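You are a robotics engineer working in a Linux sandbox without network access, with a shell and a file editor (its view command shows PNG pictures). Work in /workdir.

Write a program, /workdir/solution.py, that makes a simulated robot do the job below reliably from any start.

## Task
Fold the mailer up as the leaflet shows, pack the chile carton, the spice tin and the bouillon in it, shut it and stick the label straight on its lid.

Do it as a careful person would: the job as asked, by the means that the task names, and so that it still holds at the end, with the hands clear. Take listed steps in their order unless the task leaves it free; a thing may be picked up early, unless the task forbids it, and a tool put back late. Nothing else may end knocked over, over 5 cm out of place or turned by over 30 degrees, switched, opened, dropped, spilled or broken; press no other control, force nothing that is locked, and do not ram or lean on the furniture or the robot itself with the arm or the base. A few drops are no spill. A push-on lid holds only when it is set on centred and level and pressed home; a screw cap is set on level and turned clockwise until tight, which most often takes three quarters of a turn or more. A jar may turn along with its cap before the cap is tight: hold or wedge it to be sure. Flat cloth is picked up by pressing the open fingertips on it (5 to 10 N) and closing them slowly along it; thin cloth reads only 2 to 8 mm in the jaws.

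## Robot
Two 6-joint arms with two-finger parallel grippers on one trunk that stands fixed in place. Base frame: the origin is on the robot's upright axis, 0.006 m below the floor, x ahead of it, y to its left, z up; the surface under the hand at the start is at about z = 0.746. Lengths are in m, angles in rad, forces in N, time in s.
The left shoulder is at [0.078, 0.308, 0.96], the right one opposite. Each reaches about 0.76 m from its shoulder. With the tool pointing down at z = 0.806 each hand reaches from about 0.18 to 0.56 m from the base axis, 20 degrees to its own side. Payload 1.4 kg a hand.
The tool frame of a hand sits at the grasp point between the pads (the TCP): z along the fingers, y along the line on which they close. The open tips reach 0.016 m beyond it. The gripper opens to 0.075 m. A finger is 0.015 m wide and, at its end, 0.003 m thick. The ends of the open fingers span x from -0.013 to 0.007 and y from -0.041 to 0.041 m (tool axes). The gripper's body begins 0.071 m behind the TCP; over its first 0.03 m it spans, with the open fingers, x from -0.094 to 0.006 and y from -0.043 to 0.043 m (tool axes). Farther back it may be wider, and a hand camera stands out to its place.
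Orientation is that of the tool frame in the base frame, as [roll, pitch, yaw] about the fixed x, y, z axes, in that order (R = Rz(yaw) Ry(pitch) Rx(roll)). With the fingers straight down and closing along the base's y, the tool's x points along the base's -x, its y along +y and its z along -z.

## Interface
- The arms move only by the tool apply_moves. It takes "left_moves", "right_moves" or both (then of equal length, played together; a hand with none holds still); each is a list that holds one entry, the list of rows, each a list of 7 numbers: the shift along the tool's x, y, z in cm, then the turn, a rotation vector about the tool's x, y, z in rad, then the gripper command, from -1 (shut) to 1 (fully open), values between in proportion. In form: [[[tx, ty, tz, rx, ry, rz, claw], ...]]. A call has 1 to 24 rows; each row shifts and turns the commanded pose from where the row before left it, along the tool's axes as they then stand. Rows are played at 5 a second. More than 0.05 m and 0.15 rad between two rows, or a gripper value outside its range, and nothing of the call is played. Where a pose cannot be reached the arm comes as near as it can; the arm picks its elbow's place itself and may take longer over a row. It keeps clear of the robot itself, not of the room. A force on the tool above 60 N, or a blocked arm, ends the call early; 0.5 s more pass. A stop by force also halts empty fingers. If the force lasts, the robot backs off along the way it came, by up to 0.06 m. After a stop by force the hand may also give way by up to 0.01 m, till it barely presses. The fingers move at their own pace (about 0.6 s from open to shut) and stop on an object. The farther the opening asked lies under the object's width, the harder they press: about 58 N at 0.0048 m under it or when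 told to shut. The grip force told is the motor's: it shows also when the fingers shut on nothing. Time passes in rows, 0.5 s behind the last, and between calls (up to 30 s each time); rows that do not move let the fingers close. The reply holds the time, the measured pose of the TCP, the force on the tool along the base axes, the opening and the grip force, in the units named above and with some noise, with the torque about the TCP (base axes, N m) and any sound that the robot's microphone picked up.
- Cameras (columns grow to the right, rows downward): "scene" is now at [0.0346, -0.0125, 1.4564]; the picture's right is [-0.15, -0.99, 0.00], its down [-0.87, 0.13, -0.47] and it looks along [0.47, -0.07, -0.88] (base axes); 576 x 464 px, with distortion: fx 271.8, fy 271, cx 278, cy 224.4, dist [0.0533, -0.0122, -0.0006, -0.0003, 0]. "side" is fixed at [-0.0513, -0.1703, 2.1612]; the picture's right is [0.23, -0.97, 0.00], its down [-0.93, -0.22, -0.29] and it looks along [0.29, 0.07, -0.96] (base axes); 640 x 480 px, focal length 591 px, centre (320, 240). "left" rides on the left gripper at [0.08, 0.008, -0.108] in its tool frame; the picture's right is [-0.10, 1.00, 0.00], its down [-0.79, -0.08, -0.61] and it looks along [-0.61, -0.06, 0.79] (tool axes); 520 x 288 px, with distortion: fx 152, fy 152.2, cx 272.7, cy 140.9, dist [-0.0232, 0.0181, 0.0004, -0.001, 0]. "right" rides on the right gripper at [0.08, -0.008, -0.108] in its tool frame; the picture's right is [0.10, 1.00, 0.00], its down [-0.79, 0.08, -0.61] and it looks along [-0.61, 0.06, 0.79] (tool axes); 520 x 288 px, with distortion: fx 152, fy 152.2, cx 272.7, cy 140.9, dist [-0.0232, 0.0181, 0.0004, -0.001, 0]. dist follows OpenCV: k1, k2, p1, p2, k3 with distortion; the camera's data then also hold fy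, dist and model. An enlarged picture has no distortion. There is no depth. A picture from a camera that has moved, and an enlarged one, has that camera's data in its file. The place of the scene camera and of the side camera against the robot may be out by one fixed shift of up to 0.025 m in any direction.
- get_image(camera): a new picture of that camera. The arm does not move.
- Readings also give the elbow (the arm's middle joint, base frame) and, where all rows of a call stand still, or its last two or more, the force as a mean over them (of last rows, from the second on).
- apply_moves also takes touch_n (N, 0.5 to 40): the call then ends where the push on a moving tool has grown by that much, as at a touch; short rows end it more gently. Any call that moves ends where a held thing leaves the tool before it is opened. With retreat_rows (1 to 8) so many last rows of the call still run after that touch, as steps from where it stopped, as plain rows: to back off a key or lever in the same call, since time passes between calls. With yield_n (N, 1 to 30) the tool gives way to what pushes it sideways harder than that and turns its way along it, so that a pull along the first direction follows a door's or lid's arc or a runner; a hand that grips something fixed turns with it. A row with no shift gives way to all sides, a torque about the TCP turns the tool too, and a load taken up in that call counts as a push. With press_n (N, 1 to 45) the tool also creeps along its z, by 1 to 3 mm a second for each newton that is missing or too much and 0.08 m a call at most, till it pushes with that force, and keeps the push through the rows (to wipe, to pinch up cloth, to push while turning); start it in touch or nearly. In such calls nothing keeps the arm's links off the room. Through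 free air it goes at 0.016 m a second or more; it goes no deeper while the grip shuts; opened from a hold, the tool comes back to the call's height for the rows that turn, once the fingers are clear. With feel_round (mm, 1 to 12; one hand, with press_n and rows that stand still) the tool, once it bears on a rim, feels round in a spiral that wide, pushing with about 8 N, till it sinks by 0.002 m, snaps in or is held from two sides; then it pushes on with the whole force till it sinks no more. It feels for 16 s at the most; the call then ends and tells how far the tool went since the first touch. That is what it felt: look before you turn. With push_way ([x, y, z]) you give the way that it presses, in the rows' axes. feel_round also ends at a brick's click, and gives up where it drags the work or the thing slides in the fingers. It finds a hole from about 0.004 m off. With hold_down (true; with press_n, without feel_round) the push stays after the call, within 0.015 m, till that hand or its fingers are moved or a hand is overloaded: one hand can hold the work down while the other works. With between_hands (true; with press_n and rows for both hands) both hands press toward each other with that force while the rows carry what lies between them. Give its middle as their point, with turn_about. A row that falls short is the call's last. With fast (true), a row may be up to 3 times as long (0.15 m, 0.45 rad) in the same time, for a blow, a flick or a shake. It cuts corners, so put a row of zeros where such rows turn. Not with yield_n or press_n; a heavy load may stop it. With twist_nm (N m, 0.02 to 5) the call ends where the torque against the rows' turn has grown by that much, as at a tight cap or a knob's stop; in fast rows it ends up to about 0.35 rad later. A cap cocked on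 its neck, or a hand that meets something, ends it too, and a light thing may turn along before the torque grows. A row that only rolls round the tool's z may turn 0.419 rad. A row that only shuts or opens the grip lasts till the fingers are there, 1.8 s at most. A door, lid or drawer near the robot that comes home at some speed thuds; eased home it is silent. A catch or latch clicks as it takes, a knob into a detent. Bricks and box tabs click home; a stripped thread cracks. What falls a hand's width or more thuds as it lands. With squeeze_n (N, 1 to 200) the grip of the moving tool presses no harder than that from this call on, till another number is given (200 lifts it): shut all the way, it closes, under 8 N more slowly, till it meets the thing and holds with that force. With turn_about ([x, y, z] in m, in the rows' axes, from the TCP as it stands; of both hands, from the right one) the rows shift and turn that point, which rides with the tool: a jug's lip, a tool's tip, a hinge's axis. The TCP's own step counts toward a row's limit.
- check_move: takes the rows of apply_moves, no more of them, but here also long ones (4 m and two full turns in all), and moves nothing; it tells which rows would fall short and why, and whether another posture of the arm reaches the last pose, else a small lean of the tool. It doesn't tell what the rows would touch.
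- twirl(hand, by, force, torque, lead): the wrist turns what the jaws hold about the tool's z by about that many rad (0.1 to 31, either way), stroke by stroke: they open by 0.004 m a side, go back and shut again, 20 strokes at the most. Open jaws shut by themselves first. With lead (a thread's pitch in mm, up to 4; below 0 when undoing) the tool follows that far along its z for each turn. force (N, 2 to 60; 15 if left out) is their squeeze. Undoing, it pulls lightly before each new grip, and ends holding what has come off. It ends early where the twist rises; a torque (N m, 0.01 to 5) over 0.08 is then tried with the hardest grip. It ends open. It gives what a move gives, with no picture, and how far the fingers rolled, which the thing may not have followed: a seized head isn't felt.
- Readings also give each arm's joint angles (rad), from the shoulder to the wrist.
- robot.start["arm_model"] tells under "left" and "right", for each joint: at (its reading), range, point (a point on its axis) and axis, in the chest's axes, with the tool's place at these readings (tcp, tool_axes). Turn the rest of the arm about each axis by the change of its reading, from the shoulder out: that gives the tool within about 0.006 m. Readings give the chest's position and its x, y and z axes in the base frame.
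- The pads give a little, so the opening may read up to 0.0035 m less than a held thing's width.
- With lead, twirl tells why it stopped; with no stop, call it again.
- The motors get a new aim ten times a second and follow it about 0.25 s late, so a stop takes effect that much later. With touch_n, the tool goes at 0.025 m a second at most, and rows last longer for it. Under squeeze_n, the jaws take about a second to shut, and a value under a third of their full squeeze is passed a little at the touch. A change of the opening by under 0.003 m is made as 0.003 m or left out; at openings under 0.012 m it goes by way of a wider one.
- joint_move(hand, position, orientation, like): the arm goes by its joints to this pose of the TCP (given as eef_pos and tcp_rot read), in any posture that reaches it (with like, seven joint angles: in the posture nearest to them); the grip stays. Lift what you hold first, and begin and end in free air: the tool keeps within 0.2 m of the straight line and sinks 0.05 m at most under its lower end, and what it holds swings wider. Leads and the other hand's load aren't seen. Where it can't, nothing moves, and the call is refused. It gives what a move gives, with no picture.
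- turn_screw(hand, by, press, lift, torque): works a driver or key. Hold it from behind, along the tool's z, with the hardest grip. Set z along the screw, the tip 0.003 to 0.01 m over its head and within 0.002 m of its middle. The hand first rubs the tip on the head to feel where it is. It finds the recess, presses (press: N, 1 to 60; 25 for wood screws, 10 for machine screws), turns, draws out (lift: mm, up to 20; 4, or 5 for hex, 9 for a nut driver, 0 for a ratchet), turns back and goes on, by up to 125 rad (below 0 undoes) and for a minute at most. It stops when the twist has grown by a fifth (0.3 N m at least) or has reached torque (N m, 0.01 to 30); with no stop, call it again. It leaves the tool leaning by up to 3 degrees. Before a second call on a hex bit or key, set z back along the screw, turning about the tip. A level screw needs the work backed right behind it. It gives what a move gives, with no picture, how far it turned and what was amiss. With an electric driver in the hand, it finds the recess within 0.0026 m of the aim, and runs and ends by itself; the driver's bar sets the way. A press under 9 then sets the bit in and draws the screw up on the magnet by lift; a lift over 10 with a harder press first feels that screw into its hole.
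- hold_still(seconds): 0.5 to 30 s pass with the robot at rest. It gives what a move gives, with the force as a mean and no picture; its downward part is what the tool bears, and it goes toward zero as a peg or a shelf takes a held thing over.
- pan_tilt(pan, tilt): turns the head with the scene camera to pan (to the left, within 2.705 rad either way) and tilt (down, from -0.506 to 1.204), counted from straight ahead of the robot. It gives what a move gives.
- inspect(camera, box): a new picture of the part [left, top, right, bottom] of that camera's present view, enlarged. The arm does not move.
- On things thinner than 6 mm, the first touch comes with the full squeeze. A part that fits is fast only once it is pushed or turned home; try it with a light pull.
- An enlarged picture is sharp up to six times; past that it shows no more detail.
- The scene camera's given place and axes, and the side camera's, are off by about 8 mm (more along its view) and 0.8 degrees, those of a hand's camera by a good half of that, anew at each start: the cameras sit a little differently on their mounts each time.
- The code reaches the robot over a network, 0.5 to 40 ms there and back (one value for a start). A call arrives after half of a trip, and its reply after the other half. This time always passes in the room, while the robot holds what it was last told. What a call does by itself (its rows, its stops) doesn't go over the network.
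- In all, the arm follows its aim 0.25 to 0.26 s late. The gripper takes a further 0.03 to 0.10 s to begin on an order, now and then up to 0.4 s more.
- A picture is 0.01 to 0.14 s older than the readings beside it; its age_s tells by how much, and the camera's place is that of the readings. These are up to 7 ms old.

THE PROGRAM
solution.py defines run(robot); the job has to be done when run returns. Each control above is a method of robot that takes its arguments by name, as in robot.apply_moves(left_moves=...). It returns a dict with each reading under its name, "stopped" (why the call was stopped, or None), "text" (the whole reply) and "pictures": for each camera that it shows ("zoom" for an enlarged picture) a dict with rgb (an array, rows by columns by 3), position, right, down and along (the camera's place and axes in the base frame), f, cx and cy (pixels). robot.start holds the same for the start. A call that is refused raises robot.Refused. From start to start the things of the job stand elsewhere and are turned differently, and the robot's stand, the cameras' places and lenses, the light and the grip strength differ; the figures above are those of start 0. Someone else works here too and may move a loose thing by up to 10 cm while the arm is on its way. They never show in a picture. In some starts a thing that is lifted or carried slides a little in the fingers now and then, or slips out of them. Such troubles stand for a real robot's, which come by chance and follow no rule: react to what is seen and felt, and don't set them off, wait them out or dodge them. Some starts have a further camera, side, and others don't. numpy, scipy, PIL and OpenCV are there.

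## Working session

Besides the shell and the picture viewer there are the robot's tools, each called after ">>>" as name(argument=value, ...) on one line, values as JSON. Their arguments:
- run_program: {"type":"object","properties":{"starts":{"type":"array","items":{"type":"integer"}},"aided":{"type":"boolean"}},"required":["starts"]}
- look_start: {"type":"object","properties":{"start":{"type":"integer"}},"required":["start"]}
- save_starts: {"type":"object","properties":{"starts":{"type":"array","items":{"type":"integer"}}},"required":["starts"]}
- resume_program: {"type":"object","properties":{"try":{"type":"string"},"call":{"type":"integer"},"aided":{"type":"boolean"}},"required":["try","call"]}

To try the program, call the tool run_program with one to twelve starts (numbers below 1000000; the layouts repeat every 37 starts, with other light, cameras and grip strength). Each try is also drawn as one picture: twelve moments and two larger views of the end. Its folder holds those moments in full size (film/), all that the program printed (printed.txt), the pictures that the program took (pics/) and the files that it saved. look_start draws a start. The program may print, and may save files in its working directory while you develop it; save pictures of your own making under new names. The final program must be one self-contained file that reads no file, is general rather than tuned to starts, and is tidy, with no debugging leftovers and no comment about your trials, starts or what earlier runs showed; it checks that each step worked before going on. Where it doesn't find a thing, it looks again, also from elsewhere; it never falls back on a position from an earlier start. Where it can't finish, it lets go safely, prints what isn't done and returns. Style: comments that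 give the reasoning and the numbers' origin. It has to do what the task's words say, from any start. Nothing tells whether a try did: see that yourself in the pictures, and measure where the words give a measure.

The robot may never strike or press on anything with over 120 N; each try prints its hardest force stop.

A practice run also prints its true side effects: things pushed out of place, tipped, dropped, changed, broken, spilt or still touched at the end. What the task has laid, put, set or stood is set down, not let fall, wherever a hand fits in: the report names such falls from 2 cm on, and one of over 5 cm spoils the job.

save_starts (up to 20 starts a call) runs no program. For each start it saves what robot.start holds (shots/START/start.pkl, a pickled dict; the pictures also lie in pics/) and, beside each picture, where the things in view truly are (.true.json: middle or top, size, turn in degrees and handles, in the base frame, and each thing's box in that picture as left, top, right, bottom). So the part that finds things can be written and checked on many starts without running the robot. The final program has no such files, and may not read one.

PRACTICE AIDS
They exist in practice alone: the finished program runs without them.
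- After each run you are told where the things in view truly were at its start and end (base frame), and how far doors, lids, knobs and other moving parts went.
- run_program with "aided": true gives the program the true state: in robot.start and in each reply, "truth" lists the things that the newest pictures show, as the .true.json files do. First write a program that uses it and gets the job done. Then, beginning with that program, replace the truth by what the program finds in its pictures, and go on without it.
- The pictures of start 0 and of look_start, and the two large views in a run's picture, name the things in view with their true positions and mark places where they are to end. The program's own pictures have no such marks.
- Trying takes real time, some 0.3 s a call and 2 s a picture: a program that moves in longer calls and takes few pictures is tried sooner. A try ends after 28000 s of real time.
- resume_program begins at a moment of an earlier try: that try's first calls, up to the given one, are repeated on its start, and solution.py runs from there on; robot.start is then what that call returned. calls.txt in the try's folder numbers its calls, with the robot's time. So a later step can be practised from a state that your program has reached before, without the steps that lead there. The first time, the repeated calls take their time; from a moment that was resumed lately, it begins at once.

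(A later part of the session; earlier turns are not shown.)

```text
truly, at the start (base frame, m): mailer middle [0.257, 0.107, 0.747], turned -87.0 degrees; chile carton middle [0.297, 0.569, 0.754], turned -107.0 degrees; mailer inside top [0.261, 0.107, 0.748], turned -87.0 degrees; spice tin middle [0.222, 0.402, 0.754], turned -85.0 degrees; bouillon middle [0.3, -0.209, 0.753], turned 1.0 degrees; label middle [0.448, -0.101, 0.821], turned -102.0 degrees; mailer left inner wall middle [0.247, 0.311, 0.747], turned to 0.0 degrees (shut 90.0, open 0.0); mailer left wall top middle [0.249, 0.277, 0.747], turned to 0.0 degrees (shut 90.0, open 0.0); mailer left outer wall middle [0.25, 0.242, 0.747], turned to 0.0 degrees (shut 90.0, open 0.0); mailer left back ear middle [0.347, 0.241, 0.747], turned to 0.0 degrees (shut 90.0, open 0.0); mailer left front ear middle [0.154, 0.232, 0.747], turned to -0.0 degrees (shut 90.0, open 0.0); mailer left lid wing middle [0.447, 0.232, 0.747], turned to 0.0 degrees (shut 90.0, open 0.0); mailer right inner wall middle [0.267, -0.097, 0.747], turned to 0.0 degrees (shut 90.0, open 0.0); label feeder middle [0.481, -0.108, 0.783], turned -102.0 degrees; mailer back wall middle [0.355, 0.112, 0.747], turned to -0.0 degrees (shut 90.0, open 0.0); mailer right wall top middle [0.265, -0.063, 0.747], turned to 0.0 degrees (shut 90.0, open 0.0)
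truly, at the end (base frame, m): mailer middle [0.411, 0.218, 0.747], turned -75.0 degrees; chile carton middle [0.297, 0.569, 0.754], turned -107.0 degrees; mailer inside top [0.415, 0.219, 0.749], turned -75.0 degrees; spice tin middle [0.425, 0.603, 0.754], turned -170.0 degrees; bouillon middle [0.3, -0.209, 0.753], turned 1.0 degrees; label middle [0.448, -0.101, 0.821], turned -102.0 degrees; mailer left front ear middle [0.291, 0.32, 0.768], turned to 0.0 degrees (shut 90.0, open 0.0); mailer left wall top middle [0.366, 0.382, 0.747], turned to -0.0 degrees (shut 90.0, open 0.0); mailer left outer wall middle [0.375, 0.348, 0.747], turned to 0.0 degrees (shut 90.0, open 0.0); mailer left inner wall middle [0.357, 0.415, 0.747], turned to 0.0 degrees (shut 90.0, open 0.0); mailer front wall middle [0.325, 0.194, 0.768], turned to 43.1 degrees (shut 90.0, open 0.0); mailer left back ear middle [0.47, 0.369, 0.747], turned to 0.3 degrees (shut 90.0, open 0.0); mailer back wall middle [0.506, 0.244, 0.747], turned to -0.0 degrees (shut 90.0, open 0.0); mailer left lid wing middle [0.569, 0.382, 0.747], turned to 0.0 degrees (shut 90.0, open 0.0); label feeder middle [0.481, -0.108, 0.783], turned -102.0 degrees; mailer right front ear middle [0.361, 0.07, 0.768], turned to 1.4 degrees (shut 90.0, open 0.0)
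truly, parts that move: mailer left inner wall turns from 90 (shut) to 0 (open) degrees: 0 at the start, 0 to 1.7 on the way, 0 at the end; mailer left wall top turns from 90 (shut) to 0 (open) degrees: 0 at the start, -0.1 to 1.9 on the way, -0 at the end; mailer left outer wall turns from 90 (shut) to 0 (open) degrees: 0 at the start, 0 to 2.8 on the way, 0 at the end; mailer left back ear turns from 90 (shut) to 0 (open) degrees: 0 at the start, 0 to 7 on the way, 0.3 at the end; mailer left front ear turns from 90 (shut) to 0 (open) degrees: -0 at the start, -0 to -0 on the way, 0 at the end; mailer left lid wing turns from 90 (shut) to 0 (open) degrees: 0 at the start, 0 to 0 on the way, 0 at the end; mailer right inner wall turns from 90 (shut) to 0 (open) degrees: 0 at the start, 0 to 2.2 on the way, 0 at the end; mailer back wall turns from 90 (shut) to 0 (open) degrees: -0 at the start, -0 to -0 on the way, -0 at the end

start 43: the program ran to its end; ended at 1125 s after 644 calls; force stops 0; side effects: kit cubes was dropped, not set down; bouillon was let fall 11 cm into its place; picture: runs/087_start43/film.png
truly, at the start (base frame, m): mailer middle [0.342, -0.028, 0.736], turned -97.0 degrees; chile carton middle [0.58, 0.225, 0.744], turned 132.0 degrees; mailer inside top [0.346, -0.029, 0.738], turned -97.0 degrees; spice tin middle [0.355, 0.407, 0.743], turned 123.0 degrees; bouillon middle [0.559, -0.257, 0.743], turned -155.0 degrees; label middle [0.518, -0.376, 0.81], turned -121.0 degrees; mailer right outer wall middle [0.325, -0.162, 0.736], turned to 0.0 degrees (shut 90.0, open 0.0); mailer right wall top middle [0.321, -0.197, 0.736], turned to 0.0 degrees (shut 90.0, open 0.0); mailer right front ear middle [0.23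, -0.145, 0.736], turned to -0.0 degrees (shut 90.0, open 0.0); mailer right inner wall middle [0.317, -0.231, 0.736], turned to 0.0 degrees (shut 90.0, open 0.0); mailer left front ear middle [0.262, 0.113, 0.736], turned to -0.0 degrees (shut 90.0, open 0.0); mailer right back ear middle [0.422, -0.169, 0.736], turned to 0.0 degrees (shut 90.0, open 0.0); mailer left outer wall middle [0.359, 0.106, 0.736], turned to 0.0 degrees (shut 90.0, open 0.0); mailer front wall middle [0.245, -0.016, 0.736], turned to 0.0 degrees (shut 90.0, open 0.0); mailer left wall top middle [0.363, 0.14, 0.736], turned to 0.0 degrees (shut 90.0, open 0.0); mailer left inner wall middle [0.368, 0.174, 0.736], turned to 0.0 degrees (shut 90.0, open 0.0)
truly, at the end (base frame, m): mailer middle [0.402, 0.008, 0.736], turned -87.0 degrees; chile carton middle [0.402, 0.067, 0.747], turned -179.0 degrees; mailer inside top [0.406, 0.008, 0.738], turned -87.0 degrees; spice tin middle [0.401, 0.006, 0.746], turned -177.0 degrees; bouillon middle [0.382, -0.011, 0.763], turned -173.0 degrees; label middle [0.518, -0.376, 0.81], turned -121.0 degrees; label feeder middle [0.547, -0.393, 0.772], turned -121.0 degrees; mailer left lid wing middle [0.462, 0.127, 0.866], turned to 4.3 degrees (shut 90.0, open 0.0); mailer right lid wing middle [0.476, -0.104, 0.866], turned to 0.9 degrees (shut 90.0, open 0.0); mailer left wall top middle [0.397, 0.108, 0.8], turned to 80.0 degrees (shut 90.0, open 0.0); mailer right wall top middle [0.408, -0.092, 0.8], turned to 82.3 degrees (shut 90.0, open 0.0); mailer left front ear middle [0.36, 0.106, 0.766], turned to 89.6 degrees (shut 90.0, open 0.0); mailer right front ear middle [0.372, -0.094, 0.766], turned to 89.6 degrees (shut 90.0, open 0.0);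 mailer left outer wall middle [0.397, 0.111, 0.768], turned to 89.6 degrees (shut 90.0, open 0.0); mailer right outer wall middle [0.408, -0.096, 0.768], turned to 89.6 degrees (shut 90.0, open 0.0); mailer left inner wall middle [0.397, 0.104, 0.769], turned to 99.2 degrees (shut 90.0, open 0.0)
truly, parts that move: mailer right outer wall turns from 90 (shut) to 0 (open) degrees: 0 at the start, -0.1 to 90.4 on the way, 89.6 at the end; mailer right wall top turns from 90 (shut) to 0 (open) degrees: 0 at the start, 0 to 97.8 on the way, 82.3 at the end; mailer right front ear turns from 90 (shut) to 0 (open) degrees: -0 at the start, -23.5 to 159.5 on the way, 89.6 at the end; mailer right inner wall turns from 90 (shut) to 0 (open) degrees: 0 at the start, 0 to 108.7 on the way, 97 at the end; mailer left front ear turns from 90 (shut) to 0 (open) degrees: -0 at the start, -23.5 to 167.7 on the way, 89.6 at the end; mailer right back ear turns from 90 (shut) to 0 (open) degrees: 0 at the start, -20.6 to 153.6 on the way, 89.6 at the end; mailer left outer wall turns from 90 (shut) to 0 (open) degrees: 0 at the start, -0.2 to 90.4 on the way, 89.6 at the end; mailer front wall turns from 90 (shut) to 0 (open) degrees: 0 at the start, 0 to 144.8 on the way, 90.3 at the end

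start 50: the program ran to its end; ended at 1711 s after 884 calls; force stops 0; side effects: kit cubes broken; picture: runs/087_start50/film.png
truly, at the start (base frame, m): mailer middle [0.395, -0.139, 0.751], turned -71.0 degrees; chile carton middle [0.371, 0.175, 0.759], turned 69.0 degrees; mailer inside top [0.399, -0.137, 0.753], turned -71.0 degrees; spice tin middle [0.559, 0.202, 0.758], turned -110.0 degrees; bouillon middle [0.22, -0.5, 0.758], turned -68.0 degrees; label middle [0.411, -0.495, 0.825], turned -74.0 degrees; mailer right front ear middle [0.346, -0.293, 0.751], turned to -0.0 degrees (shut 90.0, open 0.0); mailer left front ear middle [0.262, -0.047, 0.751], turned to -0.0 degrees (shut 90.0, open 0.0); mailer left inner wall middle [0.329, 0.054, 0.751], turned to 0.0 degrees (shut 90.0, open 0.0); mailer left wall top middle [0.34, 0.022, 0.751], turned to 0.0 degrees (shut 90.0, open 0.0); mailer left outer wall middle [0.351, -0.011, 0.751], turned to 0.0 degrees (shut 90.0, open 0.0); mailer right outer wall middle [0.439, -0.266, 0.751], turned to 0.0 degrees (shut 90.0, open 0.0); mailer right wall top middle [0.451, -0.299, 0.751], turned to 0.0 degrees (shut 90.0, open 0.0); mailer front wall middle [0.303, -0.17, 0.751], turned to 0.0 degrees (shut 90.0, open 0.0); mailer right inner wall middle [0.462, -0.332, 0.751], turned to 0.0 degrees (shut 90.0, open 0.0); mailer left back ear middle [0.445, 0.016, 0.751], turned to 0.0 degrees (shut 90.0, open 0.0)
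truly, at the end (base frame, m): mailer middle [0.375, -0.015, 0.751], turned -69.0 degrees; chile carton middle [0.362, 0.046, 0.762], turned 21.0 degrees; mailer inside top [0.379, -0.014, 0.753], turned -69.0 degrees; spice tin middle [0.393, -0.011, 0.761], turned 19.0 degrees; bouillon middle [0.399, -0.077, 0.761], turned -160.0 degrees; label middle [0.378, -0.034, 0.814], turned -69.0 degrees; label feeder middle [0.443, -0.486, 0.787], turned -74.0 degrees; mailer right wall top middle [0.411, -0.109, 0.815], turned to 80.9 degrees (shut 90.0, open 0.0); mailer right outer wall middle [0.412, -0.112, 0.783], turned to 89.6 degrees (shut 90.0, open 0.0); mailer right inner wall middle [0.41, -0.105, 0.784], turned to 98.3 degrees (shut 90.0, open 0.0); mailer right lid wing middle [0.408, -0.101, 0.788], turned to 90.1 degrees (shut 90.0, open 0.0); mailer left wall top middle [0.339, 0.078, 0.815], turned to 82.6 degrees (shut 90.0, open 0.0); mailer right back ear middle [0.445, -0.096, 0.781], turned to 89.6 degrees (shut 90.0, open 0.0); mailer left outer wall middle [0.338, 0.081, 0.783], turned to 89.6 degrees (shut 90.0, open 0.0); mailer left back ear middle [0.373, 0.091, 0.781], turned to 89.6 degrees (shut 90.0, open 0.0); mailer left inner wall middle [0.341, 0.075, 0.784], turned to 96.7 degrees (shut 90.0, open 0.0)
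truly, parts that move: mailer right front ear turns from 90 (shut) to 0 (open) degrees: -0 at the start, -11.3 to 164.5 on the way, 89.6 at the end; mailer left front ear turns from 90 (shut) to 0 (open) degrees: -0 at the start, -11.3 to 162.7 on the way, 89.6 at the end; mailer left inner wall turns from 90 (shut) to 0 (open) degrees: 0 at the start, 0 to 109.8 on the way, 96.7 at the end; mailer left wall top turns from 90 (shut) to 0 (open) degrees: 0 at the start, 0 to 99.1 on the way, 82.6 at the end; mailer left outer wall turns from 90 (shut) to 0 (open) degrees: 0 at the start, 0 to 90.4 on the way, 89.6 at the end; mailer right outer wall turns from 90 (shut) to 0 (open) degrees: 0 at the start, 0 to 90.5 on the way, 89.6 at the end; mailer right wall top turns from 90 (shut) to 0 (open) degrees: 0 at the start, 0 to 98.2 on the way, 80.9 at the end; mailer front wall turns from 90 (shut) to 0 (open) degrees: 0 at the start, 0 to 140.3 on the way, 89.3 at the end

start 54: the program ran to its end; ended at 1526 s after 767 calls; force stops 0; side effects: none; picture: runs/087_start54/film.png
truly, at the start (base frame, m): mailer middle [0.476, -0.032, 0.738], turned -47.0 degrees; chile carton middle [0.714, 0.322, 0.745], turned -65.0 degrees; mailer inside top [0.479, -0.029, 0.739], turned -47.0 degrees; spice tin middle [0.523, 0.316, 0.745], turned -147.0 degrees; bouillon middle [0.456, -0.498, 0.744], turned -79.0 degrees; label middle [0.365, -0.308, 0.811], turned -115.0 degrees; label feeder middle [0.395, -0.322, 0.774], turned -115.0 degrees; mailer front wall middle [0.405, -0.099, 0.738], turned to 0.0 degrees (shut 90.0, open 0.0); mailer right front ear middle [0.495, -0.193, 0.738], turned to -0.0 degrees (shut 90.0, open 0.0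); mailer left front ear middle [0.317, -0.004, 0.738], turned to -0.0 degrees (shut 90.0, open 0.0); mailer right outer wall middle [0.569, -0.13, 0.738], turned to 0.0 degrees (shut 90.0, open 0.0); mailer right wall top middle [0.593, -0.156, 0.738], turned to 0.0 degrees (shut 90.0, open 0.0); mailer left outer wall middle [0.384, 0.066, 0.738], turned to 0.0 degrees (shut 90.0, open 0.0); mailer right inner wall middle [0.616, -0.18, 0.738], turned to 0.0 degrees (shut 90.0, open 0.0); mailer left wall top middle [0.36, 0.092, 0.738], turned to 0.0 degrees (shut 90.0, open 0.0); mailer back wall middle [0.548, 0.035, 0.738], turned to -0.0 degrees (shut 90.0, open 0.0)
truly, at the end (base frame, m): mailer middle [0.399, 0.074, 0.738], turned -79.0 degrees; chile carton middle [0.4, 0.132, 0.748], turned 10.0 degrees; mailer inside top [0.403, 0.075, 0.739], turned -79.0 degrees; spice tin middle [0.419, 0.075, 0.748], turned -171.0 degrees; bouillon middle [0.417, 0.012, 0.747], turned 9.0 degrees; label middle [0.402, 0.056, 0.8], turned -80.0 degrees; label feeder middle [0.395, -0.322, 0.774], turned -115.0 degrees; mailer left wall top middle [0.379, 0.172, 0.801], turned to 80.6 degrees (shut 90.0, open 0.0); mailer left front ear middle [0.343, 0.165, 0.768], turned to 89.6 degrees (shut 90.0, open 0.0); mailer left outer wall middle [0.379, 0.176, 0.769], turned to 89.6 degrees (shut 90.0, open 0.0); mailer left inner wall middle [0.38, 0.169, 0.771], turned to 98.7 degrees (shut 90.0, open 0.0); mailer left lid wing middle [0.381, 0.164, 0.775], turned to 90.9 degrees (shut 90.0, open 0.0); mailer left back ear middle [0.415, 0.179, 0.767], turned to 89.6 degrees (shut 90.0, open 0.0); mailer lid middle [0.399, 0.074, 0.799], turned to 90.6 degrees (shut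 90.0, open 0.0); mailer front wall middle [0.333, 0.061, 0.769], turned to 89.3 degrees (shut 90.0, open 0.0); mailer tuck flap middle [0.336, 0.062, 0.768], turned to 89.0 degrees (shut 90.0, open 0.0)
truly, parts that move: mailer front wall turns from 90 (shut) to 0 (open) degrees: 0 at the start, 0 to 146.7 on the way, 89.3 at the end; mailer right front ear turns from 90 (shut) to 0 (open) degrees: -0 at the start, -27.9 to 157.5 on the way, 89.6 at the end; mailer left front ear turns from 90 (shut) to 0 (open) degrees: -0 at the start, -27.9 to 164.3 on the way, 89.6 at the end; mailer right outer wall turns from 90 (shut) to 0 (open) degrees: 0 at the start, -0.1 to 90.4 on the way, 89.6 at the end; mailer right wall top turns from 90 (shut) to 0 (open) degrees: 0 at the start, 0 to 98.5 on the way, 80.9 at the end; mailer left outer wall turns from 90 (shut) to 0 (open) degrees: 0 at the start, -0.2 to 90.8 on the way, 89.6 at the end; mailer right inner wall turns from 90 (shut) to 0 (open) degrees: 0 at the start, 0 to 109.8 on the way, 98.4 at the end; mailer left wall top turns from 90 (shut) to 0 (open) degrees: 0 at the start, 0 to 98.8 on the way, 80.6 at the end

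start 68: the program ran to its end; ended at 1143 s after 574 calls; force stops 0; side effects: kit chiles broken; picture: runs/087_start68/film.png
truly, at the start (base frame, m): mailer middle [0.431, -0.006, 0.738], turned -78.0 degrees; chile carton middle [0.421, 0.431, 0.745], turned -58.0 degrees; mailer inside top [0.435, -0.005, 0.739], turned -78.0 degrees; spice tin middle [0.374, 0.313, 0.745], turned -20.0 degrees; bouillon middle [0.228, -0.37, 0.744], turned -90.0 degrees; label middle [0.389, -0.405, 0.811], turned -94.0 degrees; mailer left front ear middle [0.31, 0.102, 0.738], turned to -0.0 degrees (shut 90.0, open 0.0); mailer left outer wall middle [0.404, 0.126, 0.738], turned to 0.0 degrees (shut 90.0, open 0.0); mailer left wall top middle [0.397, 0.161, 0.738], turned to 0.0 degrees (shut 90.0, open 0.0); mailer left inner wall middle [0.39, 0.194, 0.738], turned to 0.0 degrees (shut 90.0, open 0.0); mailer front wall middle [0.335, -0.025, 0.738], turned to 0.0 degrees (shut 90.0, open 0.0); mailer right front ear middle [0.362, -0.152, 0.738], turned to -0.0 degrees (shut 90.0, open 0.0); mailer left back ear middle [0.5, 0.141, 0.738], turned to 0.0 degrees (shut 90.0, open 0.0); mailer right outer wall middle [0.458, -0.138, 0.738], turned to 0.0 degrees (shut 90.0, open 0.0); mailer back wall middle [0.527, 0.014, 0.738], turned to -0.0 degrees (shut 90.0, open 0.0); mailer right wall top middle [0.465, -0.172, 0.738], turned to 0.0 degrees (shut 90.0, open 0.0)
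truly, at the end (base frame, m): mailer middle [0.409, -0.013, 0.738], turned -90.0 degrees; chile carton middle [0.424, 0.434, 0.745], turned -57.0 degrees; mailer inside top [0.413, -0.013, 0.739], turned -90.0 degrees; spice tin middle [0.323, 0.352, 0.745], turned 43.0 degrees; bouillon middle [0.228, -0.37, 0.744], turned -90.0 degrees; label middle [0.389, -0.405, 0.811], turned -94.0 degrees; label feeder middle [0.422, -0.408, 0.774], turned -94.0 degrees; mailer left lid wing middle [0.474, 0.103, 0.867], turned to 5.5 degrees (shut 90.0, open 0.0); mailer left wall top middle [0.408, 0.087, 0.801], turned to 82.9 degrees (shut 90.0, open 0.0); mailer right lid wing middle [0.477, -0.128, 0.867], turned to 0.9 degrees (shut 90.0, open 0.0); mailer right wall top middle [0.409, -0.113, 0.802], turned to 79.3 degrees (shut 90.0, open 0.0); mailer left front ear middle [0.372, 0.087, 0.768], turned to 89.6 degrees (shut 90.0, open 0.0); mailer left outer wall middle [0.408, 0.091, 0.77], turned to 89.6 degrees (shut 90.0, open 0.0); mailer right front ear middle [0.373, -0.113, 0.768], turned to 89.6 degrees (shut 90.0, open 0.0); mailer left inner wall middle [0.408, 0.083, 0.771], turned to 96.4 degrees (shut 90.0, open 0.0); mailer right outer wall middle [0.409, -0.116, 0.77], turned to 89.7 degrees (shut 90.0, open 0.0)
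truly, parts that move: mailer left front ear turns from 90 (shut) to 0 (open) degrees: -0 at the start, -23.5 to 166.6 on the way, 89.6 at the end; mailer left outer wall turns from 90 (shut) to 0 (open) degrees: 0 at the start, 0 to 90.4 on the way, 89.6 at the end; mailer left wall top turns from 90 (shut) to 0 (open) degrees: 0 at the start, 0 to 98.9 on the way, 82.9 at the end; mailer left inner wall turns from 90 (shut) to 0 (open) degrees: 0 at the start, 0 to 108.8 on the way, 96.4 at the end; mailer front wall turns from 90 (shut) to 0 (open) degrees: 0 at the start, 0 to 144.8 on the way, 90.2 at the end; mailer right front ear turns from 90 (shut) to 0 (open) degrees: -0 at the start, -23.5 to 160.4 on the way, 89.6 at the end; mailer left back ear turns from 90 (shut) to 0 (open) degrees: 0 at the start, -24.5 to 155.2 on the way, 89.6 at the end; mailer right outer wall turns from 90 (shut) to 0 (open) degrees: 0 at the start, -3.9 to 90.4 on the way, 89.7 at the end

start 38: the program ran to its end; ended at 1531 s after 758 calls; force stops 0; side effects: kit chiles broken; picture: runs/087_start38/film.png
truly, at the start (base frame, m): mailer middle [0.351, 0.023, 0.744], turned -116.0 degrees; chile carton middle [0.589, 0.367, 0.752], turned -75.0 degrees; mailer inside top [0.355, 0.021, 0.746], turned -116.0 degrees; spice tin middle [0.375, 0.31, 0.751], turned 1.0 degrees; bouillon middle [0.383, -0.322, 0.751], turned -140.0 degrees; label middle [0.541, -0.413, 0.818], turned -105.0 degrees; mailer front wall middle [0.263, 0.066, 0.744], turned to 0.0 degrees (shut 90.0, open 0.0); mailer right wall top middle [0.276, -0.13, 0.744], turned to 0.0 degrees (shut 90.0, open 0.0); mailer right inner wall middle [0.261, -0.161, 0.744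], turned to 0.0 degrees (shut 90.0, open 0.0); mailer right outer wall middle [0.291, -0.099, 0.744], turned to 0.0 degrees (shut 90.0, open 0.0); mailer left front ear middle [0.321, 0.182, 0.744], turned to -0.0 degrees (shut 90.0, open 0.0); mailer right front ear middle [0.207, -0.051, 0.744], turned to -0.0 degrees (shut 90.0, open 0.0); mailer left outer wall middle [0.411, 0.144, 0.744], turned to 0.0 degrees (shut 90.0, open 0.0); mailer right back ear middle [0.38, -0.137, 0.744], turned to 0.0 degrees (shut 90.0, open 0.0); mailer left wall top middle [0.426, 0.175, 0.744], turned to 0.0 degrees (shut 90.0, open 0.0); mailer back wall middle [0.439, -0.021, 0.744], turned to -0.0 degrees (shut 90.0, open 0.0)
truly, at the end (base frame, m): mailer middle [0.386, 0.018, 0.744], turned -86.0 degrees; chile carton middle [0.396, 0.08, 0.755], turned 3.0 degrees; mailer inside top [0.39, 0.018, 0.746], turned -86.0 degrees; spice tin middle [0.393, 0.022, 0.754], turned 5.0 degrees; bouillon middle [0.398, -0.041, 0.754], turned -176.0 degrees; label middle [0.393, -0.004, 0.807], turned -85.0 degrees; mailer left wall top middle [0.378, 0.117, 0.808], turned to 80.2 degrees (shut 90.0, open 0.0); mailer left front ear middle [0.342, 0.114, 0.775], turned to 89.6 degrees (shut 90.0, open 0.0); mailer left outer wall middle [0.378, 0.121, 0.776], turned to 89.6 degrees (shut 90.0, open 0.0); mailer left inner wall middle [0.379, 0.114, 0.778], turned to 99.0 degrees (shut 90.0, open 0.0); mailer left lid wing middle [0.379, 0.108, 0.782], turned to 92.3 degrees (shut 90.0, open 0.0); mailer right wall top middle [0.394, -0.082, 0.808], turned to 80.9 degrees (shut 90.0, open 0.0); mailer left back ear middle [0.414, 0.12, 0.774], turned to 89.6 degrees (shut 90.0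, open 0.0); label feeder middle [0.573, -0.422, 0.78], turned -105.0 degrees; mailer right outer wall middle [0.394, -0.086, 0.776], turned to 89.6 degrees (shut 90.0, open 0.0); mailer right inner wall middle [0.394, -0.079, 0.778], turned to 98.4 degrees (shut 90.0, open 0.0)
truly, parts that move: mailer front wall turns from 90 (shut) to 0 (open) degrees: 0 at the start, 0 to 142.5 on the way, 89.3 at the end; mailer right wall top turns from 90 (shut) to 0 (open) degrees: 0 at the start, 0 to 98.6 on the way, 80.9 at the end; mailer right inner wall turns from 90 (shut) to 0 (open) degrees: 0 at the start, 0 to 109.7 on the way, 98.4 at the end; mailer right outer wall turns from 90 (shut) to 0 (open) degrees: 0 at the start, -0.1 to 90.6 on the way, 89.6 at the end; mailer left front ear turns from 90 (shut) to 0 (open) degrees: -0 at the start, -17.2 to 163.2 on the way, 89.6 at the end; mailer right front ear turns from 90 (shut) to 0 (open) degrees: -0 at the start, -17.2 to 164.5 on the way, 89.6 at the end; mailer left outer wall turns from 90 (shut) to 0 (open) degrees: 0 at the start, -0.2 to 90.4 on the way, 89.6 at the end; mailer right back ear turns from 90 (shut) to 0 (open) degrees: 0 at the start, -9.4 to 151.9 on the way, 89.6 at the end
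```

```bash
cd /workdir && W=110 N=1500 ./sm 087
```

```text
## runs/087_start25: [getting_ready 101];place 41,16,-88;!! 120 picked_up stopped in row 5 (left hand): the held thing left the tool; ;>> move the chile carton out of the way: stopped in row 5 (left hand): the held thing left the tool; .;[front_wall 203];T attempt l 0,42,42 table:42;[back_wall 286];place 41,15,-88;place 40,9,-94;[ears 355];!! 390 squeeze heard: click, click;place 41,6,-88;!! 427 squeeze heard: click, click;[sides 435];!! 471 picked_up heard: crack stopped in row 7 (left hand): the held thing left the tool; ;>> pack the chile carton: stopped in row 7 (left hand): the held thing left the tool; .;>> pack the chile carton: the fingers have missed the chile carton.;FAIL Trouble('could not pack the chile carton') phases:2971 packing:1842 insist:1440;
## runs/087_start35: [getting_ready 105];place 41,-6,-88;[front_wall 182];T attempt l 0,53,53 table:49;[back_wall 233];place 40,-3,-88;[ears 285];!! 319 squeeze heard: click, click;!! 353 squeeze heard: click, click;[sides 360];place 41,0,-88;T put_in l 0,76,76 lid:30 tuck:32;!! 416 picked_up stopped in row 7 (left hand): the held thing left the tool; ;>> pack the spice tin: stopped in row 7 (left hand): the held thing left the tool; .;T put_in l 0,52,52 lid:27 tuck:24;T insist l 44,44,0;easiest r pack_pick 26,3,0 label feeder:19;!! 468 picked_up stopped in row 6 (right hand): the held thing left the tool; ;>> pack the bouillon: stopped in row 6 (right hand): the held thing left the tool; .;easiest r pack_pick 26,3,0 label feeder:19;T put_in r 0,33,33 lid:16 tuck:17;[packing 532];!! 577 play the right forearm leant on something, up to 11 N;!! 578 play the right forearm leant on something, up to 11 N;!! 586 play the right forearm leant on something, up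 to 6 N;!! 587 play the right forearm leant on something, up to 4 N;[lid_flaps 624];!! 661 guided stopped in row 5 (right hand): the held thing left the tool; ;!! 668 guided stopped in row 4 (right hand): the held thing left the tool; ;[shutting 698];[labelling 750];
## runs/087_start38: [getting_ready 102];place 41,1,-88;[front_wall 176];place 40,1,-88;T attempt l 0,54,54 table:45 chile carton:9;[back_wall 224];place 41,1,-88;[ears 276];!! 310 squeeze heard: click, click;place 41,0,-88;!! 345 squeeze heard: click, click;[sides 352];!! 371 picked_up heard: crack;>> pack the chile carton: the fingers have missed the chile carton.;easiest l pack_pick 26,6,0 plate:45;[packing 570];[lid_flaps 637];[shutting 706];[labelling 757];
## runs/087_start39: [getting_ready 103];place 40,12,-88;!! 123 picked_up stopped in row 7 (left hand): the held thing left the tool; ;>> move the chile carton out of the way: stopped in row 7 (left hand): the held thing left the tool; .;!! 144 picked_up stopped in row 6 (left hand): the held thing left the tool; ;>> move the chile carton out of the way: stopped in row 6 (left hand): the held thing left the tool; .;[front_wall 253];T attempt l 0,43,43 table:43;[back_wall 308];place 40,9,-88;[ears 364];!! 400 squeeze heard: click, click;place 41,9,-88;!! 451 squeeze heard: click, click;[sides 458];T put_in l 0,45,45 lid:15 tuck:16;easiest r pack_pick 26,6,0 plate:27;!! 555 set_aside stopped in row 6 (right hand): the held thing left the tool; ;>> pack the bouillon: stopped in row 6 (right hand): the held thing left the tool; .;easiest r pack_pick 27,5,0 label feeder:12;easiest r pack_pick 0,0,0 label feeder:11;[packing 627];!! 670 play the left forearm leant on something, up to 16 N;!! 678 play the left forearm leant on something, up to 8 N;!! 679 play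 the left forearm leant on something, up to 5 N;[lid_flaps 695];[shutting 766];[labelling 817];
## runs/087_start4: [getting_ready 109];place 41,-3,-88;>> bring the mailer within reach: a finger has slipped off the edge.;[front_wall 229];T attempt l 0,56,56 table:46 chile carton:9;[back_wall 282];[ears 335];!! 395 squeeze heard: click, click;place 41,0,-88;!! 457 squeeze heard: click, click;[sides 464];T put_in l 0,37,37 lid:11 tuck:11;easiest r pack_pick 26,-3,0 plate:25;[packing 777];!! 830 play the left forearm leant on something, up to 7 N;!! 831 play the left forearm leant on something, up to 7 N;[lid_flaps 847];!! 883 guided stopped in row 5 (right hand): the held thing left the tool; ;!! 886 guided stopped in row 4 (right hand): the held thing left the tool; ;[shutting 924];[labelling 992];
## runs/087_start43: [getting_ready 98];place 41,6,-88;place 41,4,-88;[front_wall 171];T attempt l 0,68,68 table:49 chile carton:19;[back_wall 219];place 40,3,-88;place 41,3,-88;[ears 275];place 41,0,-88;!! 358 squeeze heard: click, click;!! 393 squeeze heard: click, click;[sides 400];!! 431 picked_up stopped in row 6 (left hand): the held thing left the tool; ;>> pack the chile carton: stopped in row 6 (left hand): the held thing left the tool; .;T put_in l 0,41,41 lid:11 tuck:15;!! 487 put_in stopped in row 7 (left hand): the held thing left the tool; ;>> pack the spice tin: stopped in row 7 (left hand): the held thing left the tool; .;easiest r pack_pick 26,6,0 label feeder:8;!! 543 picked_up stopped in row 7 (right hand): the held thing left the tool; ;>> pack the bouillon: stopped in row 7 (right hand): the held thing left the tool; .;easiest r pack_pick 26,6,0 label feeder:8;T put_in r 0,44,44 lid:20 tuck:24;!! 563 put_in stopped in row 4 (right hand): the held thing left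 the tool; ;>> pack the bouillon: stopped in row 4 (right hand): the held thing left the tool; .;FAIL Trouble('the bouillon is not to be seen') phases:2971 packing:1842 insist:1431 is_packed:1834 find:1377;
## runs/087_start50: [getting_ready 115];place 41,0,-88;place 41,-2,-88;[front_wall 220];T attempt l 0,56,56 table:42 spice tin:14;[back_wall 277];[ears 339];!! 374 squeeze heard: click, click;!! 410 squeeze heard: click, click;[sides 417];place 41,0,-88;!! 437 picked_up stopped in row 6 (left hand): the held thing left the tool; ;>> pack the chile carton: stopped in row 6 (left hand): the held thing left the tool; .;!! 456 picked_up stopped in row 7 (left hand): the held thing left the tool; ;>> pack the chile carton: stopped in row 7 (left hand): the held thing left the tool; .;T put_in l 0,35,35 lid:10 tuck:10;easiest l pack_pick 26,4,0 Lw:20;easiest l pack_pick 18,3,0 Lw:6;>> pack the spice tin: the spice tin has moved.;easiest l pack_pick 26,4,0 Lw:20;easiest l pack_pick 18,3,0 Lw:6;!! 544 picked_up stopped in row 5 (left hand): the held thing left the tool; ;>> pack the spice tin: stopped in row 5 (left hand): the held thing left the tool; .;easiest r pack_pick 26,-2,0 plate:37;!! 625 picked_up heard: crack stopped in row 5 (right hand): the held thing left the tool; ;>> pack the bouillon: stopped in row 5 (right hand): the held thing left the tool; .;[packing 673];!! 719 play the right forearm leant on something, up to 6 N;!! 727 play the right forearm leant on something, up to 6 N;[lid_flaps 744];!! 783 guided stopped in row 4 (right hand): the held thing left the tool; ;[shutting 816];easiest r label_transfer 25,35,41 reach:13;[labelling 883];
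## runs/087_start54: [getting_ready 108];place 42,9,-88;[front_wall 187];T attempt l 0,59,59 table:42 spice tin:16;[back_wall 239];[ears 296];!! 330 squeeze heard: click, click;place 41,0,-88;!! 392 squeeze heard: click, click;[sides 399];easiest l pack_pick 46,6,0 reach:362;easiest l pack_pick -30,10,0 reach:306;easiest l pack_pick 46,6,0 reach:99 spice tin:12;easiest l pack_pick -30,10,0 reach:46 spice tin:10;T insist l 35,35,0;easiest r pack_pick 26,-2,0 label feeder:19;[packing 564];[lid_flaps 642];[shutting 714];[labelling 766];
## runs/087_start62: [getting_ready 103];place 41,18,-88;[front_wall 204];place 41,16,-88;T attempt l 0,48,48 table:41;[back_wall 256];place 38,-6,-94;place 40,9,-94;[ears 342];!! 379 squeeze heard: click, click;place 41,6,-88;!! 414 squeeze left hand out of reach, approached as far as the arm can: row 3 (row 3: the arm would meet the ;!! 419 squeeze heard: click, click;[sides 427];!! 462 picked_up stopped in row 6 (left hand): the held thing left the tool; ;>> pack the chile carton: stopped in row 6 (left hand): the held thing left the tool; .;!! 484 picked_up stopped in row 6 (left hand): the held thing left the tool; ;>> pack the chile carton: stopped in row 6 (left hand): the held thing left the tool; .;!! 504 picked_up stopped in row 6 (left hand): the held thing left the tool; ;>> pack the chile carton: stopped in row 6 (left hand): the held thing left the tool; .;!! 526 picked_up stopped in row 7 (left hand): the held thing left the tool; ;>> pack the chile carton: stopped in row 7 (left hand): the held thing left the tool; .;!! 546 picked_up stopped in row 7 (left hand): the held thing left the tool; ;>> pack the chile carton: stopped in row 7 (left hand): the held thing left the tool; .;!! 565 picked_up stopped in row 7 (left hand):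 the held thing left the tool; ;>> pack the chile carton: stopped in row 7 (left hand): the held thing left the tool; .;T put_in l 0,37,37 lid:11 tuck:11;easiest l pack_pick 26,6,0 plate:24;[packing 702];!! 744 play the left forearm leant on something, up to 7
## runs/087_start63: [getting_ready 102];place 41,6,-88;>> move the chile carton out of the way: the chile carton has moved.;[front_wall 226];T attempt l 0,49,49 table:41;[back_wall 276];place 41,1,-88;[ears 365];!! 401 squeeze heard: click, click;place 41,0,-88;!! 436 squeeze heard: click, click;[sides 443];T put_in l 0,41,41 lid:13 tuck:14;T insist l 50,50,0;[packing 562];[lid_flaps 648];!! 674 guided stopped in row 4 (left hand): the held thing left the tool; ;!! 683 guided stopped in row 5 (left hand): the held thing left the tool; ;[shutting 709];>> lay the label on the lid: could not push the feeder back.;>> push the feeder back: the finger has slipped off.;easiest r label_transfer -12,75,37 plate:21;FAIL Trouble('the label feeder is not to be seen') labelling:2802 return_feeder:2736 insist:1431 way_home:2733;
## runs/087_start68: [getting_ready 108];place 41,7,-88;[front_wall 186];T attempt l 0,43,43 table:43;[back_wall 236];place 41,3,-88;[ears 309];!! 342 squeeze heard: click, click;place 41,0,-88;!! 401 squeeze left hand out of reach, approached as far as the arm can: row 6 (row 6: the arm would meet the ;[sides 411];!! 440 picked_up heard: crack;>> pack the chile carton: the fingers have missed the chile carton.;FAIL Trouble('could not pack the chile carton') phases:2971 packing:1842 insist:1440;
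## runs/087_start70: [getting_ready 102];place 38,24,-76;easiest l pack_pick -30,10,0 plate:7;!! 172 hold stopped in row 10 (right hand): the arm was blocked (hand on something outside); ;!! 231 hold stopped in row 10 (right hand): the arm was blocked; ;!! 275 hold stopped in row 10 (right hand): the arm was blocked; ;!! 314 picked_up stopped in row 5 (left hand): the held thing left the tool; ;>> move the spice tin out of the way: stopped in row 5 (left hand): the held thing left the tool; .;>> bring the mailer within reach: a finger has slipped off the edge.;>> bring the mailer within reach: no two opposite edges are within reach.;>> fold the front wall: could not bring the mailer within reach.;>> bring the mailer within reach: no two opposite edges are within reach.;>> fold the front wall: could not bring the mailer within reach.;>> bring the mailer within reach: no two opposite edges are within reach.;>> fold the front wall: could not bring the mailer within reach.;FAIL Trouble('could not fold the front wall') phases:2971 front_wall:2403 fold_in_turn:2058 insist:1440;
```

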